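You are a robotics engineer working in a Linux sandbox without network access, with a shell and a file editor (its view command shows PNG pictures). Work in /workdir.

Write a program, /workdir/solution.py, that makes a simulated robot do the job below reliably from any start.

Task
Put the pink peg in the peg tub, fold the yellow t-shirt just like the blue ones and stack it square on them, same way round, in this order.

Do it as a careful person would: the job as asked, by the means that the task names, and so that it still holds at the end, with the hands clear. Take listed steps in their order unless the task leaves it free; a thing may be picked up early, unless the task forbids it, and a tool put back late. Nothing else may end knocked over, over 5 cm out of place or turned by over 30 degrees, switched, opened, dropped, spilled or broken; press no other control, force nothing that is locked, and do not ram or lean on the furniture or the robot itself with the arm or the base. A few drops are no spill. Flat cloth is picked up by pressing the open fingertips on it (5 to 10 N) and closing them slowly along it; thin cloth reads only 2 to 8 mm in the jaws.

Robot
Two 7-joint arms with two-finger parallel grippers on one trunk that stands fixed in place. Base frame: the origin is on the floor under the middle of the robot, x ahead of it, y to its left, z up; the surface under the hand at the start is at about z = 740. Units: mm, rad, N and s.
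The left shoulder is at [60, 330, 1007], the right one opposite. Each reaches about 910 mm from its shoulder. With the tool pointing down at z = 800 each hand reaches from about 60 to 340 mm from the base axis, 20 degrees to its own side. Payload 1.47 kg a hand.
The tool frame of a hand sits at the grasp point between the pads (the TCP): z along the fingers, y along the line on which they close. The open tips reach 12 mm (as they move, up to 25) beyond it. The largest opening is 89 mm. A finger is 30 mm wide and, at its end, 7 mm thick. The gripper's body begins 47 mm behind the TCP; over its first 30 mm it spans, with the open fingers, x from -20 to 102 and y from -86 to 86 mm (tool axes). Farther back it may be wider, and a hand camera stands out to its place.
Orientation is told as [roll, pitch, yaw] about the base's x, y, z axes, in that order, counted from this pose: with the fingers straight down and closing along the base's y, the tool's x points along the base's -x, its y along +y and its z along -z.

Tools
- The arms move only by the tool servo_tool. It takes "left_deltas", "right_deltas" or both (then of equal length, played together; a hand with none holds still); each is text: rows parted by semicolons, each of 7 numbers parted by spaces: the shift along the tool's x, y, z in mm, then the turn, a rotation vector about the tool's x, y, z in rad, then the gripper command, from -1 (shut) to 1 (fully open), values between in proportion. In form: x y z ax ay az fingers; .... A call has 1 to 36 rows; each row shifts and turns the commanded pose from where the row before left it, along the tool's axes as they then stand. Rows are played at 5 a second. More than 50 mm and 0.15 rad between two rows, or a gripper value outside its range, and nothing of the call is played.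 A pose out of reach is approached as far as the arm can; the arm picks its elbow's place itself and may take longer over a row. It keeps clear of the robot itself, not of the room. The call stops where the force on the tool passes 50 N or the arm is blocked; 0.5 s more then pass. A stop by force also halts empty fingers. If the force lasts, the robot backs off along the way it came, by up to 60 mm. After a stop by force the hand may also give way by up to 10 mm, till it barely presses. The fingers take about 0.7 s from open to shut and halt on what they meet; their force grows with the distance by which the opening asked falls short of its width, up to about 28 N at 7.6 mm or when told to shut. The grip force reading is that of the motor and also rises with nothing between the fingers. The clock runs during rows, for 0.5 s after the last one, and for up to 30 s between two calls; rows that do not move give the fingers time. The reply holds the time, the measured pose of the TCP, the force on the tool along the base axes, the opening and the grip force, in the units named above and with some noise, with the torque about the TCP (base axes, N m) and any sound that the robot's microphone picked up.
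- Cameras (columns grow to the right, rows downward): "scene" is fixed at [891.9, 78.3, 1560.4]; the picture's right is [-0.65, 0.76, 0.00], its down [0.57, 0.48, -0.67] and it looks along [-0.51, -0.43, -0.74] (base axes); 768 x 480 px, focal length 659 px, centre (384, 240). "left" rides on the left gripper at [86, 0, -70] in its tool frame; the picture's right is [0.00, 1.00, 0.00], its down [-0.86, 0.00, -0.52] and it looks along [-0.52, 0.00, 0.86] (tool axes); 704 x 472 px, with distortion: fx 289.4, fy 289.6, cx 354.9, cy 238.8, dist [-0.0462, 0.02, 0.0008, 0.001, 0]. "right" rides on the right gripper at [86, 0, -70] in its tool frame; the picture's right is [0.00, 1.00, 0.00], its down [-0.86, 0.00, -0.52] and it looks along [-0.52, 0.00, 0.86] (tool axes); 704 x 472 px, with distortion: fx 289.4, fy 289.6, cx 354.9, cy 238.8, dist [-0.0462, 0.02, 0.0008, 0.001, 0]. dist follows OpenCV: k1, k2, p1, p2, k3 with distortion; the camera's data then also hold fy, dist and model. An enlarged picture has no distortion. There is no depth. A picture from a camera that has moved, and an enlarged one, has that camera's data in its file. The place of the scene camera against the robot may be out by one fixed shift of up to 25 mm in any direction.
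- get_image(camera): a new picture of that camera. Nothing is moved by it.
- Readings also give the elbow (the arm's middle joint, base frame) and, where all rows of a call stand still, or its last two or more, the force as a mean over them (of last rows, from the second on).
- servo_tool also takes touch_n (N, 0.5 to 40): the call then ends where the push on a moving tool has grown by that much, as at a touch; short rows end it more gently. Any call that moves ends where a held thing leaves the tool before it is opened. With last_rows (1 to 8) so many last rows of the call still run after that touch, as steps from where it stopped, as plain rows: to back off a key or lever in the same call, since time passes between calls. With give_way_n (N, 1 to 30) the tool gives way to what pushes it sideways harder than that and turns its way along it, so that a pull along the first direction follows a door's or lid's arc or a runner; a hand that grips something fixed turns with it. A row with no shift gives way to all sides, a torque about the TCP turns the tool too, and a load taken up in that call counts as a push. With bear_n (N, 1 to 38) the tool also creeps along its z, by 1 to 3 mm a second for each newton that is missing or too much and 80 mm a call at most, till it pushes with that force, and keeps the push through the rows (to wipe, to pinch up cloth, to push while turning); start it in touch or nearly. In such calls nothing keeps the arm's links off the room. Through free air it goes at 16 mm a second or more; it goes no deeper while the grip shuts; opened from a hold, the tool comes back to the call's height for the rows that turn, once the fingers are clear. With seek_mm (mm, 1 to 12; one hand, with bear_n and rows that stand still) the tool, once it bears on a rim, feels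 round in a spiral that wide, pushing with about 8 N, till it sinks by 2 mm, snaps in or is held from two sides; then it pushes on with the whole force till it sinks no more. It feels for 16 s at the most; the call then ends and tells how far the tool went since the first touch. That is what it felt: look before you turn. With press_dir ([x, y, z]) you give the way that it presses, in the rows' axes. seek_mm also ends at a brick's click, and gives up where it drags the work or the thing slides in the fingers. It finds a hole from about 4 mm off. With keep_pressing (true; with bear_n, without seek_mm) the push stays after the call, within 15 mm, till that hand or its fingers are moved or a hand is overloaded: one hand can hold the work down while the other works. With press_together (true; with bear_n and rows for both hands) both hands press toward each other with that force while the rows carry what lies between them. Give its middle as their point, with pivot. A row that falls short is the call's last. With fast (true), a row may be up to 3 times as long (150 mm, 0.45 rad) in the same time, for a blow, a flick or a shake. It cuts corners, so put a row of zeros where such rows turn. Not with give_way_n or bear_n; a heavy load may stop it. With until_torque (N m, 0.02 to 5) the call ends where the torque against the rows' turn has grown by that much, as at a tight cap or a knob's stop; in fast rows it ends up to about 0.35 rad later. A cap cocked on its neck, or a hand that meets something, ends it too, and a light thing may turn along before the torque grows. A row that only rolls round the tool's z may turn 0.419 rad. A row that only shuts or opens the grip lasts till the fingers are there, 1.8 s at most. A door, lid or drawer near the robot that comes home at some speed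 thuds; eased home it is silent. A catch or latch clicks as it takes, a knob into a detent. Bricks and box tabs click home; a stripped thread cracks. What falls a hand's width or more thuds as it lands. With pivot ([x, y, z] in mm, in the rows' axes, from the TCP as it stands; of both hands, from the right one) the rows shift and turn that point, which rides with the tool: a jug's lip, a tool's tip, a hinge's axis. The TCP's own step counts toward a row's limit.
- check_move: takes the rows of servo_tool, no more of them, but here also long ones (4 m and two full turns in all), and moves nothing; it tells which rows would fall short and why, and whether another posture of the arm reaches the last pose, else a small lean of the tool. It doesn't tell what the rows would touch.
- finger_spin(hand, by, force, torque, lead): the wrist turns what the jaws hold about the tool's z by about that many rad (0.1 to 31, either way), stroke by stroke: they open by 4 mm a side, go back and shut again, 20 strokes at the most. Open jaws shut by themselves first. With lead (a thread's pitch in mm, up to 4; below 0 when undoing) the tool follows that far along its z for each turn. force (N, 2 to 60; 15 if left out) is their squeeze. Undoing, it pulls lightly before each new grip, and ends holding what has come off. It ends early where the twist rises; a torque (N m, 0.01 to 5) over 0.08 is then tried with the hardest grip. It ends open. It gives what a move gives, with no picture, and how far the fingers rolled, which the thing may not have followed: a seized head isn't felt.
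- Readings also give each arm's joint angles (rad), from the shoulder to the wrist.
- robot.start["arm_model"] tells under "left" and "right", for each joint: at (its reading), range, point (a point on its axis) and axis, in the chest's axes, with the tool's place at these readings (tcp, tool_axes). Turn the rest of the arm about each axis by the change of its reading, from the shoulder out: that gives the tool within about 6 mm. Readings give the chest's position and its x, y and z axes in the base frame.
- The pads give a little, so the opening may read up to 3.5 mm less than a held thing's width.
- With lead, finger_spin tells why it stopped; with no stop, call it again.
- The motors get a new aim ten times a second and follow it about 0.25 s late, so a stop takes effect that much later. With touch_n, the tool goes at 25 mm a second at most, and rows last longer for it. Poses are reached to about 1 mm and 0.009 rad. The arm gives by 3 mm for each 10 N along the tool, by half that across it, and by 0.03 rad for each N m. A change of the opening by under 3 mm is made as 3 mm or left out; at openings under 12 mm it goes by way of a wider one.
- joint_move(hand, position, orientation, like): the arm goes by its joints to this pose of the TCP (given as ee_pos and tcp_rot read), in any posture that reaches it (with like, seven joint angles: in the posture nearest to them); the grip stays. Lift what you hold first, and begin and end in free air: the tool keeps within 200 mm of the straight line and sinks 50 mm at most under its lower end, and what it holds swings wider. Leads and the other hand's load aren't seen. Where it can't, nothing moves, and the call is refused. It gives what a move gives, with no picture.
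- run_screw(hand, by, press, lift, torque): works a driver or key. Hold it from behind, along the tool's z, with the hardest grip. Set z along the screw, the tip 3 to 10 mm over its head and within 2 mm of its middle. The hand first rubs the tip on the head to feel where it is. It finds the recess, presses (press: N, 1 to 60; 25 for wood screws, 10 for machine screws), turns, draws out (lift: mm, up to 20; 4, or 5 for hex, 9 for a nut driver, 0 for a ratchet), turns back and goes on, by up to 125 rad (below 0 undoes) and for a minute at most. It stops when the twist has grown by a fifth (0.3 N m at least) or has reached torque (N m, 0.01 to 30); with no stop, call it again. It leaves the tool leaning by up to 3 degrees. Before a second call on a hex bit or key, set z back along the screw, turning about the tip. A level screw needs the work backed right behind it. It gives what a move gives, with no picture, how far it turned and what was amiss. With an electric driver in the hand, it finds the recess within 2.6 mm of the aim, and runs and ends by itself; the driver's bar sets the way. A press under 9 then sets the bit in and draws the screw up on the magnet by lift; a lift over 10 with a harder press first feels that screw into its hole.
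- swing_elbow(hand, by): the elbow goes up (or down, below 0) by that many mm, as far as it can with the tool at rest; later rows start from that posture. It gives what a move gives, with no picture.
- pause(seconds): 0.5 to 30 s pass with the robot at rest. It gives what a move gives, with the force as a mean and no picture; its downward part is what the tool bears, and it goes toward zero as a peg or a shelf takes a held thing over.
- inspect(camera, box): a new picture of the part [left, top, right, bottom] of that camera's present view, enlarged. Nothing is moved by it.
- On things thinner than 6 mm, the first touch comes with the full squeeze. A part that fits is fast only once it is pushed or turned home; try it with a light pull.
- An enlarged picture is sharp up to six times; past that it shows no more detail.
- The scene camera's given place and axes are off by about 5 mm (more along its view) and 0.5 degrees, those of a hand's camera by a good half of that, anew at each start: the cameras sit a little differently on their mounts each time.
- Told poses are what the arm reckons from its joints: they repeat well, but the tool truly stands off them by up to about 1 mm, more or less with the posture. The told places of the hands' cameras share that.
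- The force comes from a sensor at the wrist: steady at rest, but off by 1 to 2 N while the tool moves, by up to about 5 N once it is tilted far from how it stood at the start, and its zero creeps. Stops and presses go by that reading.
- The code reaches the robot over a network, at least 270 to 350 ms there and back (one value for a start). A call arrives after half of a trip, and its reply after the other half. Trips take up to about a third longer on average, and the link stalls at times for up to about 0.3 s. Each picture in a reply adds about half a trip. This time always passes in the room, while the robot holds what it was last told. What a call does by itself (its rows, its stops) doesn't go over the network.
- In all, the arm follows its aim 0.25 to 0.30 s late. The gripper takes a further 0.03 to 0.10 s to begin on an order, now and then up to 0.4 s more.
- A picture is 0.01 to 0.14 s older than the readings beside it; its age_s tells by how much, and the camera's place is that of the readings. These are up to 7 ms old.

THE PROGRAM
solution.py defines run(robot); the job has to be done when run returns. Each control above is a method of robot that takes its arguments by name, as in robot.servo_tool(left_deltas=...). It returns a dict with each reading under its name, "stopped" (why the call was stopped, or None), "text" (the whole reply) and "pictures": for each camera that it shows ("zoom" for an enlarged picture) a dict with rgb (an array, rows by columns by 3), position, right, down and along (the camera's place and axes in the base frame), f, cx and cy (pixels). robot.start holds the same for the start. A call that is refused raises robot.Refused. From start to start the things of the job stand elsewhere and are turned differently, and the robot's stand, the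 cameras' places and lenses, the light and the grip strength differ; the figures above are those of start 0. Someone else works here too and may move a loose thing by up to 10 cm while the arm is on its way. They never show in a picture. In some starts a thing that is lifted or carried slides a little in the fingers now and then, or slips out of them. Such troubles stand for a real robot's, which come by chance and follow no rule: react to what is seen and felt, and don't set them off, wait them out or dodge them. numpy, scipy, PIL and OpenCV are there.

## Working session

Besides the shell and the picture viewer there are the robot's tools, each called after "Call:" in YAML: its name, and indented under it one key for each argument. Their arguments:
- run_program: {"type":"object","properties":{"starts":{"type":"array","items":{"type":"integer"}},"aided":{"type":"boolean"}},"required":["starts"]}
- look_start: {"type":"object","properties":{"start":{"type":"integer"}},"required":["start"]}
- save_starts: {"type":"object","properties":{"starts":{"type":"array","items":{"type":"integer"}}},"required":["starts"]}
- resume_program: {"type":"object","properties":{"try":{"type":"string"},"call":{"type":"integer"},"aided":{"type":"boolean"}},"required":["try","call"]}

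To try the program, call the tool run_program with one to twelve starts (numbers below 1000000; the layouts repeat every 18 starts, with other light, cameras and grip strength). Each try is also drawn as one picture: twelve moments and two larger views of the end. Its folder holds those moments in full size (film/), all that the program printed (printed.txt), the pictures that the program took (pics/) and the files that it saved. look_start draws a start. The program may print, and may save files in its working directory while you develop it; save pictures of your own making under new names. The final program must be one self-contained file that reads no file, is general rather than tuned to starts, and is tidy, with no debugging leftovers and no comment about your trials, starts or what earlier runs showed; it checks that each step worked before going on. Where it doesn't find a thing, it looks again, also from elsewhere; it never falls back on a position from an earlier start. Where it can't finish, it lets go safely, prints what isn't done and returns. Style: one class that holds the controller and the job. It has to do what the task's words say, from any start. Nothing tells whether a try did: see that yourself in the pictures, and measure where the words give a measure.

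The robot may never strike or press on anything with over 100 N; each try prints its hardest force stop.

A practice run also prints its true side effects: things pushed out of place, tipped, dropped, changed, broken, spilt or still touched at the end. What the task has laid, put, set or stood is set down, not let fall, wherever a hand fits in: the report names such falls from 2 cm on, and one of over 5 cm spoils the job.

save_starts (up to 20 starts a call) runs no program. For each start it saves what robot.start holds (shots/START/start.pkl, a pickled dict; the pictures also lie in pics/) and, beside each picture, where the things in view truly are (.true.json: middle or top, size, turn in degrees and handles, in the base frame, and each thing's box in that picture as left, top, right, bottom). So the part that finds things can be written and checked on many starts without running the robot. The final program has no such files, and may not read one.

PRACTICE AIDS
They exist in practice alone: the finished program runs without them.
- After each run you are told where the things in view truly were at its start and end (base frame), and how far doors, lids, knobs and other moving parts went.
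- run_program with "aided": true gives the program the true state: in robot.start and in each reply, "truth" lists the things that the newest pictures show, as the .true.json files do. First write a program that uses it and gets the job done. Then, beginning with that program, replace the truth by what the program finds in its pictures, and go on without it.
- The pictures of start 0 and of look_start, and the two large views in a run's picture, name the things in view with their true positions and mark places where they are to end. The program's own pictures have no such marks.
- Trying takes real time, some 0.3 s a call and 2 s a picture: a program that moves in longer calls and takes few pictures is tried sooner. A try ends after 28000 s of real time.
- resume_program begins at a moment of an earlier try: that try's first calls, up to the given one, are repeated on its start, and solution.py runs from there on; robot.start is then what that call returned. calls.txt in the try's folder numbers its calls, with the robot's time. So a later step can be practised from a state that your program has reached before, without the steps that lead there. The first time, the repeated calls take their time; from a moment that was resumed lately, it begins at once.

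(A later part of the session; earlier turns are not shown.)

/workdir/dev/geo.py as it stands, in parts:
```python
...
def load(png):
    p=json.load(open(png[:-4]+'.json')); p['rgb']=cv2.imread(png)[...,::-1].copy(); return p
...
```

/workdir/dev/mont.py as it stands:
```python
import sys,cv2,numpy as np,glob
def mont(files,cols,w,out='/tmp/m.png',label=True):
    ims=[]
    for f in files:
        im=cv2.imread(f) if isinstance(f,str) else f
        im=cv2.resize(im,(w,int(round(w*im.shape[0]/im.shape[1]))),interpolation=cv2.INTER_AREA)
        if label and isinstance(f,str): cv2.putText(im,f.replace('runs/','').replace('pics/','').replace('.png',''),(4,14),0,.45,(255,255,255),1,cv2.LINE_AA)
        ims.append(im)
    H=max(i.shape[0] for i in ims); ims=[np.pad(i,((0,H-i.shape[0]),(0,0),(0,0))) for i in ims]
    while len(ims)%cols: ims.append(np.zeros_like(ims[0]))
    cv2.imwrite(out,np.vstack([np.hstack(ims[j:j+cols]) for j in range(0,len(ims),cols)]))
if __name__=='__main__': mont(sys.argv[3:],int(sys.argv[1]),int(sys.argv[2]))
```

View /tmp/m.png

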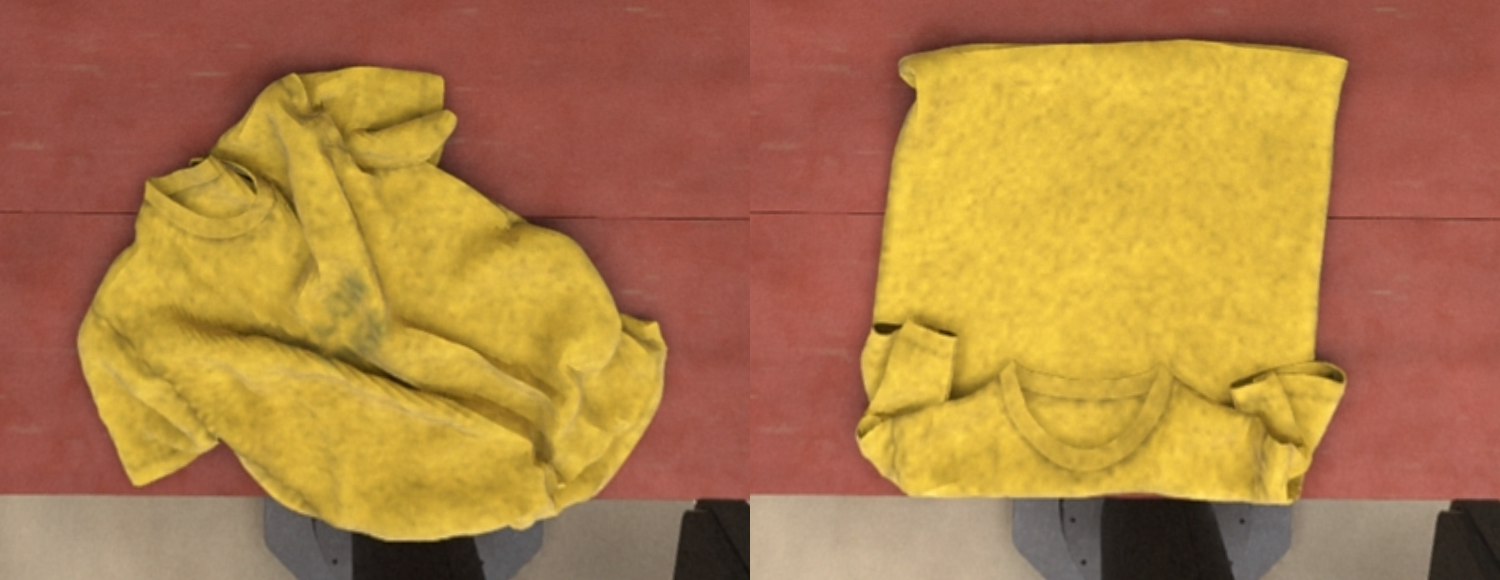

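Call:
save_starts:
  starts: [100,101,102,103,104,105,106,107,108,109,110,111,112,113,114,115,116,117,118,119]

```text
shots/100: start.pkl, pics/000_scene.true.json, pics/000_right.true.json, pics/000_left.true.json
shots/101: start.pkl, pics/000_scene.true.json, pics/000_right.true.json, pics/000_left.true.json
shots/102: start.pkl, pics/000_scene.true.json, pics/000_right.true.json, pics/000_left.true.json
shots/103: start.pkl, pics/000_scene.true.json, pics/000_right.true.json, pics/000_left.true.json
shots/104: start.pkl, pics/000_scene.true.json, pics/000_right.true.json, pics/000_left.true.json
shots/105: start.pkl, pics/000_scene.true.json, pics/000_right.true.json, pics/000_left.true.json
shots/106: start.pkl, pics/000_scene.true.json, pics/000_right.true.json, pics/000_left.true.json
shots/107: start.pkl, pics/000_scene.true.json, pics/000_right.true.json, pics/000_left.true.json
shots/108: start.pkl, pics/000_scene.true.json, pics/000_right.true.json, pics/000_left.true.json
shots/109: start.pkl, pics/000_scene.true.json, pics/000_right.true.json, pics/000_left.true.json
shots/110: start.pkl, pics/000_scene.true.json, pics/000_right.true.json, pics/000_left.true.json
shots/111: start.pkl, pics/000_scene.true.json, pics/000_right.true.json, pics/000_left.true.json
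shots/112: start.pkl, pics/000_scene.true.json, pics/000_right.true.json, pics/000_left.true.json
shots/113: start.pkl, pics/000_scene.true.json, pics/000_right.true.json, pics/000_left.true.json
shots/114: start.pkl, pics/000_scene.true.json, pics/000_right.true.json, pics/000_left.true.json
shots/115: start.pkl, pics/000_scene.true.json, pics/000_right.true.json, pics/000_left.true.json
shots/116: start.pkl, pics/000_scene.true.json, pics/000_right.true.json, pics/000_left.true.json
shots/117: start.pkl, pics/000_scene.true.json, pics/000_right.true.json, pics/000_left.true.json
shots/118: start.pkl, pics/000_scene.true.json, pics/000_right.true.json, pics/000_left.true.json
shots/119: start.pkl, pics/000_scene.true.json, pics/000_right.true.json, pics/000_left.true.json
```

```bash
cd /workdir; python3 dev/mont.py 6 320 shots/1{00..11}/pics/000_left.png shots/1{00..11}/pics/000_right.png; cat > dev/colstat.py <<'E'
import sys; sys.path.insert(0,'dev')
from geo import *
import glob
out={}
for f in sorted(glob.glob('shots/*/pics/000_left.png')+glob.glob('shots/*/pics/000_right.png')):
    p=load(f); hsv=cv2.cvtColor(cv2.GaussianBlur(p['rgb'],(3,3),0),cv2.COLOR_RGB2HSV_FULL).astype(float); hsv[...,0]*=360/256
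    H,S,V=hsv.transpose(2,0,1)
    for n,m in dict(y=(H>38)&(H<70)&(S>130),b=(H>180)&(H<240)&(S>90),g=(H>90)&(H<170)&(S>70),p=(H>300)&(H<345)&(S>70)&(V>90),r=((H>350)|(H<20))&(S>90),fl=(H>20)&(H<70)&(S<110)&(V>90)).items():
        m=cv2.erode(m.astype('u1'),np.ones((3,3)))>0
        if m.sum()>60:
            h=H[m]; h=np.where(h>340,h-360,h) if n=='r' else h
            out.setdefault(n,[]).append([*np.percentile(h,[2,50,98]),*np.percentile(S[m],[2,50,98]),*np.percentile(V[m],[2,50,98])])
for n,v in out.items():
    v=np.array(v); print(n,len(v),'\n min',v.min(0).round(),'\n max',v.max(0).round())
E
python3 dev/colstat.py
```

```text
y 76 
 min [ 39.  39.  41. 136. 160. 179.  83. 139. 161.] 
 max [ 48.  52.  58. 182. 196. 209. 169. 250. 255.]
b 76 
 min [195. 197. 201.  94. 114. 134.  16.  68.  95.] 
 max [208. 210. 217. 146. 161. 198. 150. 215. 254.]
g 76 
 min [ 97. 118. 125.  80.  88. 115.  44.  65.  84.] 
 max [128. 141. 143. 114. 144. 168.  93. 154. 190.]
r 76 
 min [  3.   7.   8.  94. 111. 127.  69. 111. 129.] 
 max [ 11.  13.  17. 146. 162. 174. 145. 206. 255.]
fl 76 
 min [ 22.  30.  37.   7.  24.  44.  92. 113. 152.] 
 max [ 37.  56.  69.  59.  95. 107. 136. 200. 253.]
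p 60 
 min [321. 326. 336.  90. 116. 157.  96. 132. 175.] 
 max [343. 345. 345. 151. 169. 200. 182. 249. 255.]
```

View /tmp/m.png

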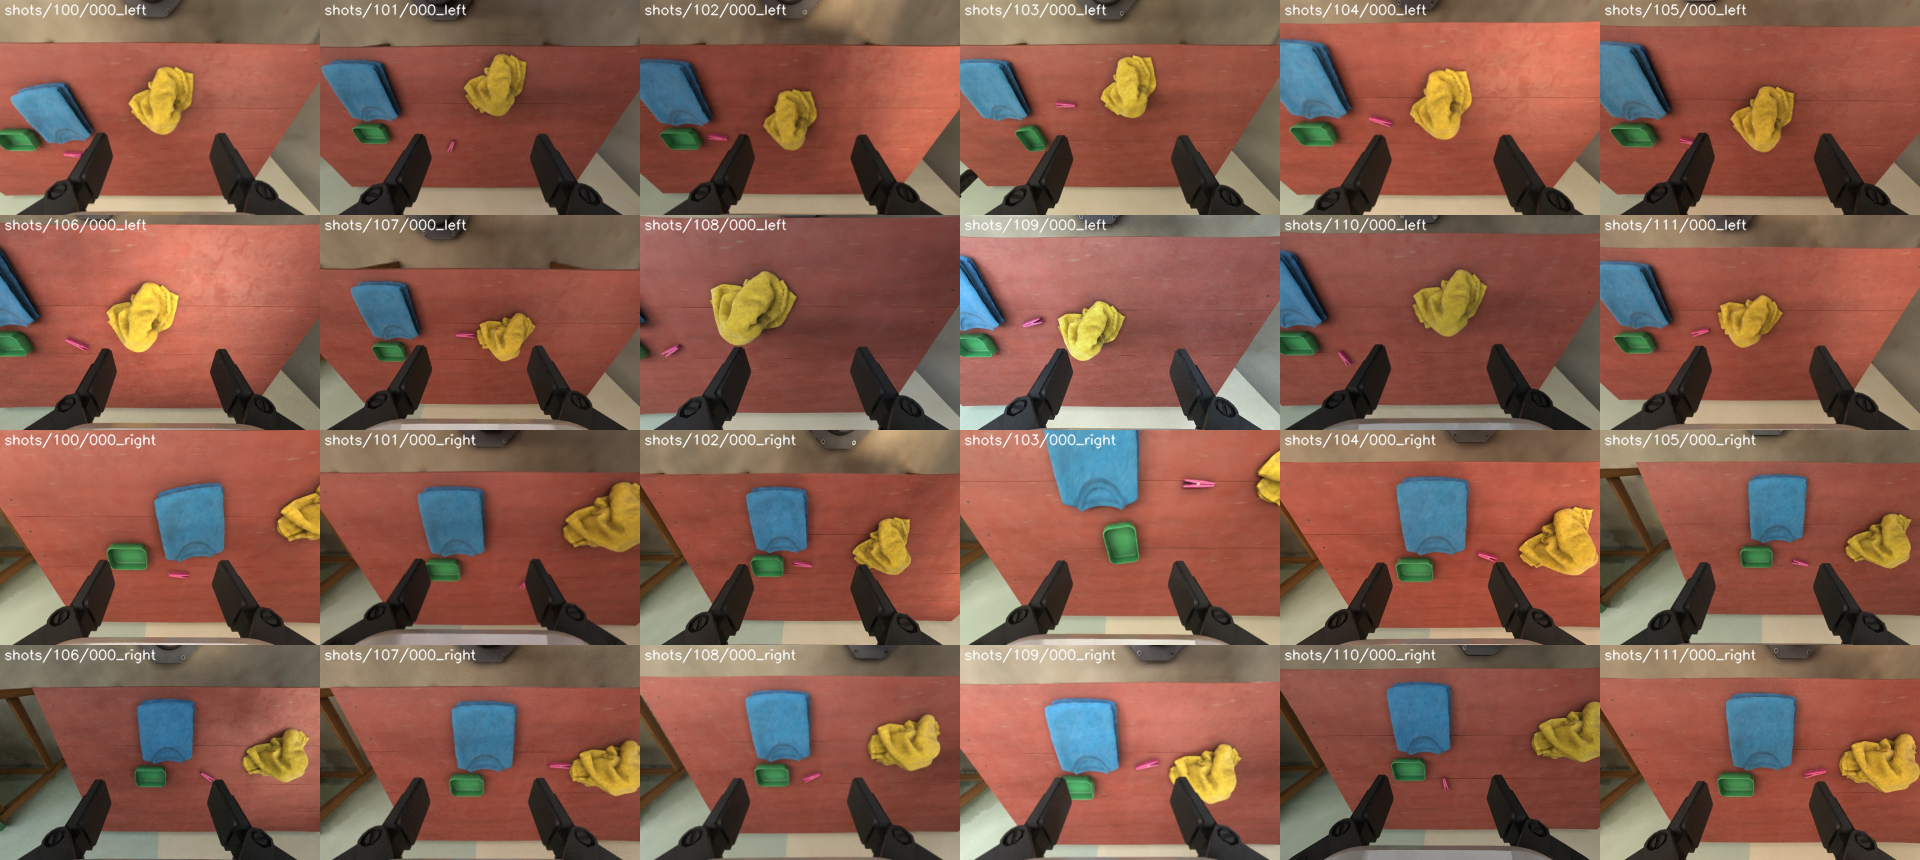

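```bash
cd /workdir; python3 - <<'E'
import pickle,numpy as np
for s in (0,15,107):
    st=pickle.load(open(f'shots/{s}/start.pkl','rb'))
    print([k for k in st]); print(st['chest position'] if 'chest position' in st else None, st['left_ee_pos'],st['right_ee_pos'],st['left_joint angles'],st['right_joint angles'])
print(st['arm_model']['left'])
print({k:(v if k!='rgb' else v.shape) for k,v in st['pictures']['left'].items()})
E
cat runs/009_start12/printed.txt | head -30; cat runs/009_start12/log.txt | cut -c1-200
```

```text
['stopped', 'text', 'time', 'left_ee_pos', 'left_tcp_rot', 'left_contact_force', 'left_torque', 'left_grip_width', 'left_finger_force', 'left_joint angles', 'left_elbow', 'right_ee_pos', 'right_tcp_rot', 'right_contact_force', 'right_torque', 'right_grip_width', 'right_finger_force', 'right_joint angles', 'right_elbow', 'chest position', 'chest axes', 'pictures', 'arm_model']
[-0.1, 0.0, 1007.1] [385.9, -65.4, 1068.4] [367.6, -527.4, 1035.8] [0.81, 0.117, 0.077, 1.611, -0.009, 1.414, -2.255] [-1.0, -0.415, 0.36, 2.22, 0.147, 1.314, 2.435]
['stopped', 'text', 'time', 'left_ee_pos', 'left_tcp_rot', 'left_contact_force', 'left_torque', 'left_grip_width', 'left_finger_force', 'left_joint angles', 'left_elbow', 'right_ee_pos', 'right_tcp_rot', 'right_contact_force', 'right_torque', 'right_grip_width', 'right_finger_force', 'right_joint angles', 'right_elbow', 'chest position', 'chest axes', 'pictures', 'arm_model']
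[-0.1, 0.0, 1007.0] [435.7, 470.2, 1011.7] [462.8, -10.3, 1078.8] [-1.033, -0.316, 0.599, 2.175, 0.187, 1.237, 2.623] [0.45, 0.131, 0.243, 1.567, -0.031, 1.449, -2.447]
['stopped', 'text', 'time', 'left_ee_pos', 'left_tcp_rot', 'left_contact_force', 'left_torque', 'left_grip_width', 'left_finger_force', 'left_joint angles', 'left_elbow', 'right_ee_pos', 'right_tcp_rot', 'right_contact_force', 'right_torque', 'right_grip_width', 'right_finger_force', 'right_joint angles', 'right_elbow', 'chest position', 'chest axes', 'pictures', 'arm_model']
[0.1, 0.1, 1007.1] [351.2, 301.4, 1111.6] [389.3, -43.9, 1057.9] [0.979, -0.771, -0.531, 2.15, -0.363, 1.681, -2.604] [0.648, -0.147, 0.065, 1.939, 0.009, 1.349, -2.433]
{'at': [0.97878, -0.77126, -0.5311, 2.15042, -0.3632, 1.68058, -2.60351], 'range': [[-3.05433, 3.05433], [-2.02458, 2.05949], [-3.05433, 3.05433], [-0.05236, 3.15905], [-3.05433, 3.05433], [-1.65806, 3.10669], [-3.05433, 3.05433]], 'point': [[60.0, 330.0, 0.0], [60.0, 330.0, 0.0], [-54.0, 499.5, 210.1], [-13.8, 487.4, 241.6], [285.7, 340.6, 351.4], [285.7, 340.6, 351.4], [351.1, 301.6, 254.4]], 'axis': [[0.0, 0.0, -1.0], [0.8298, 0.5581, 0.0], [0.389, -0.5784, -0.717], [0.5128, 0.7825, -0.3531], [-0.8534, 0.5095, -0.1102], [0.5126, 0.8586, 0.0001], [-0.0005, 0.0002, 1.0]], 'slides': [False, False, False, False, False, False, False], 'tcp': [351.1, 301.6, 104.6], 'tool_axes': [[-1.0, 0.0001, -0.0005], [0.0001, 1.0, -0.0002], [0.0005, -0.0002, -1.0]]}
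{'position': array([ 265. ,  301.7, 1180.8]), 'right': array([ 2.e-04,  1.e+00, -4.e-04]), 'down': array([8.565e-01, 1.000e-04, 5.163e-01]), 'along': array([ 5.163e-01, -4.000e-04, -8.565e-01]), 'f': 289.4, 'cx': 354.9, 'cy': 238.8, 'fy': 289.6, 'dist': array([-0.0462,  0.02  ,  0.0008,  0.001 ,  0.    ]), 'model': 'radial', 'age_s': 0.107, 'rgb': (472, 704, 3)}
#1 joint_move real 3 t 212.9 [ 536   89 1199] f[-0.2  0.1 -0.2] w88.5 j[-2.1 -0.1  2.6  0.5] [ 520 -480 1000] f[ 0.3  0.3 -0.2] w30.3 j[-0.5  0.   0.2 -0.3] 
#2 joint_move real 7 t 217.8 [520 480 999] f[-0.4  0.  -0.6] w88.5 j[-0.5  0.   0.1 -0.3] [ 520 -480 1000] f[ 0.4  0.  -0.2] w30.3 j[-0.5  0.   0.2 -0.3] 
[588.          92.         768.3          4.71238898  -0.
   0.        ]
#3 servo_tool real 11 t 221.8 [ 520  480 1000] f[-0.1  0.3 -0.2] w88.5 j[-0.5  0.   0.1 -0.3] [589  92 800] f[0.5 0.8 0.5] w60.3 j[ 0.4  1.   0.5 -0.7] 
#4 servo_tool real 26 t 224.5 [ 520  480 1000] f[ 0.   0.3 -0.2] w88.5 j[-0.5  0.   0.1 -0.3] [588  93 771] f[ 0.1 -0.4  2.9] w60.9 j[ 0.4  1.   0.5 -0.7] ['stopped in row 8 (right hand): ']
#5 servo_tool real 43 t 226.3 [ 520  480 1000] f[-0.2  0.1 -0.2] w88.5 j[-0.5  0.   0.1 -0.3] [589  93 775] f[-1.4  0.   7.6] w7.2 j[ 0.4  1.   0.5 -0.7] 
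#6 servo_tool real 68 t 229.6 [ 520  480 1000] f[ 0.   0.  -0.4] w88.5 j[-0.5  0.   0.1 -0.3] [ 498   93 1060] f[ 0.3  0.1 -0.7] w6.3 j[ 0.4  0.6  0.6 -0.6] 
  pic scene None [[474.0, 122.0, 809.0], [478.0, 20.0, 830.0], [483.0, 103.0, 946.0], [496.0, 91.0, 961.0]] [522.0, 72.0, 866.0] 0.11 1058.0
  pic left None [[477.0, 125.0, 808.0], [480.0, 21.0, 829.0], [484.0, 103.0, 946.0], [497.0, 91.0, 961.0]] [525.0, 73.0, 866.0] 0.11 1058.0
#9 servo_tool real 97 t 233.8 [ 520  480 1000] f[-0.1  0.  -0.2] w88.5 j[-0.5  0.   0.1 -0.3] [ 591 -333 1020] f[ 0.3  0.1 -0.3] w6.3 j[-0.3  0.2  0.4 -1.5] 
  pic scene None [[577.0, -306.0, 783.0], [573.0, -397.0, 788.0], [581.0, -321.0, 904.0], [591.0, -334.0, 920.0]] [618.0, -355.0, 826.0] 0.11 1017.0
#11 servo_tool real 137 t 238.8 [ 520  480 1000] f[-0.1  0.2 -0.4] w88.5 j[-0.5  0.   0.1 -0.3] [ 387 -332  820] f[2.7 0.2 4.7] w6.9 j[-0.4 -0.2  0.4 -1.7] 
  pic scene None [[575.0, -301.0, 783.0], [560.0, -397.0, 804.0], [468.0, -320.0, 795.0], [465.0, -334.0, 799.0]] [550.0, -361.0, 829.0] 0.24 841.0
#13 servo_tool real 166 t 242.4 [ 520  480 1000] f[-0.2 -0.1 -0.4] w88.5 j[-0.5  0.   0.1 -0.3] [ 379 -333  918] f[ 0.   0.1 -0.2] w39.6 j[-0.3 -0.5  0.3 -1.7] 
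#14 servo_tool real 170 t 245.8 [ 520  480 1000] f[ 0.  -0.1 -0.2] w88.5 j[-0.5  0.   0.1 -0.3] [ 478 -333 1199] f[ 0.5  0.1 -0.2] w88.5 j[-0.7 -0.4  0.5 -0.2] 
  pic right None [[575.0, -301.0, 783.0], [561.0, -397.0, 803.0], [470.0, -319.0, 796.0], [468.0, -334.0, 801.0]] [555.0, -362.0, 823.0] 0.25 837.0
  pic scene None [[575.0, -301.0, 783.0], [561.0, -397.0, 803.0], [470.0, -319.0, 796.0], [468.0, -334.0, 801.0]] [555.0, -362.0, 823.0] 0.25 837.0
```

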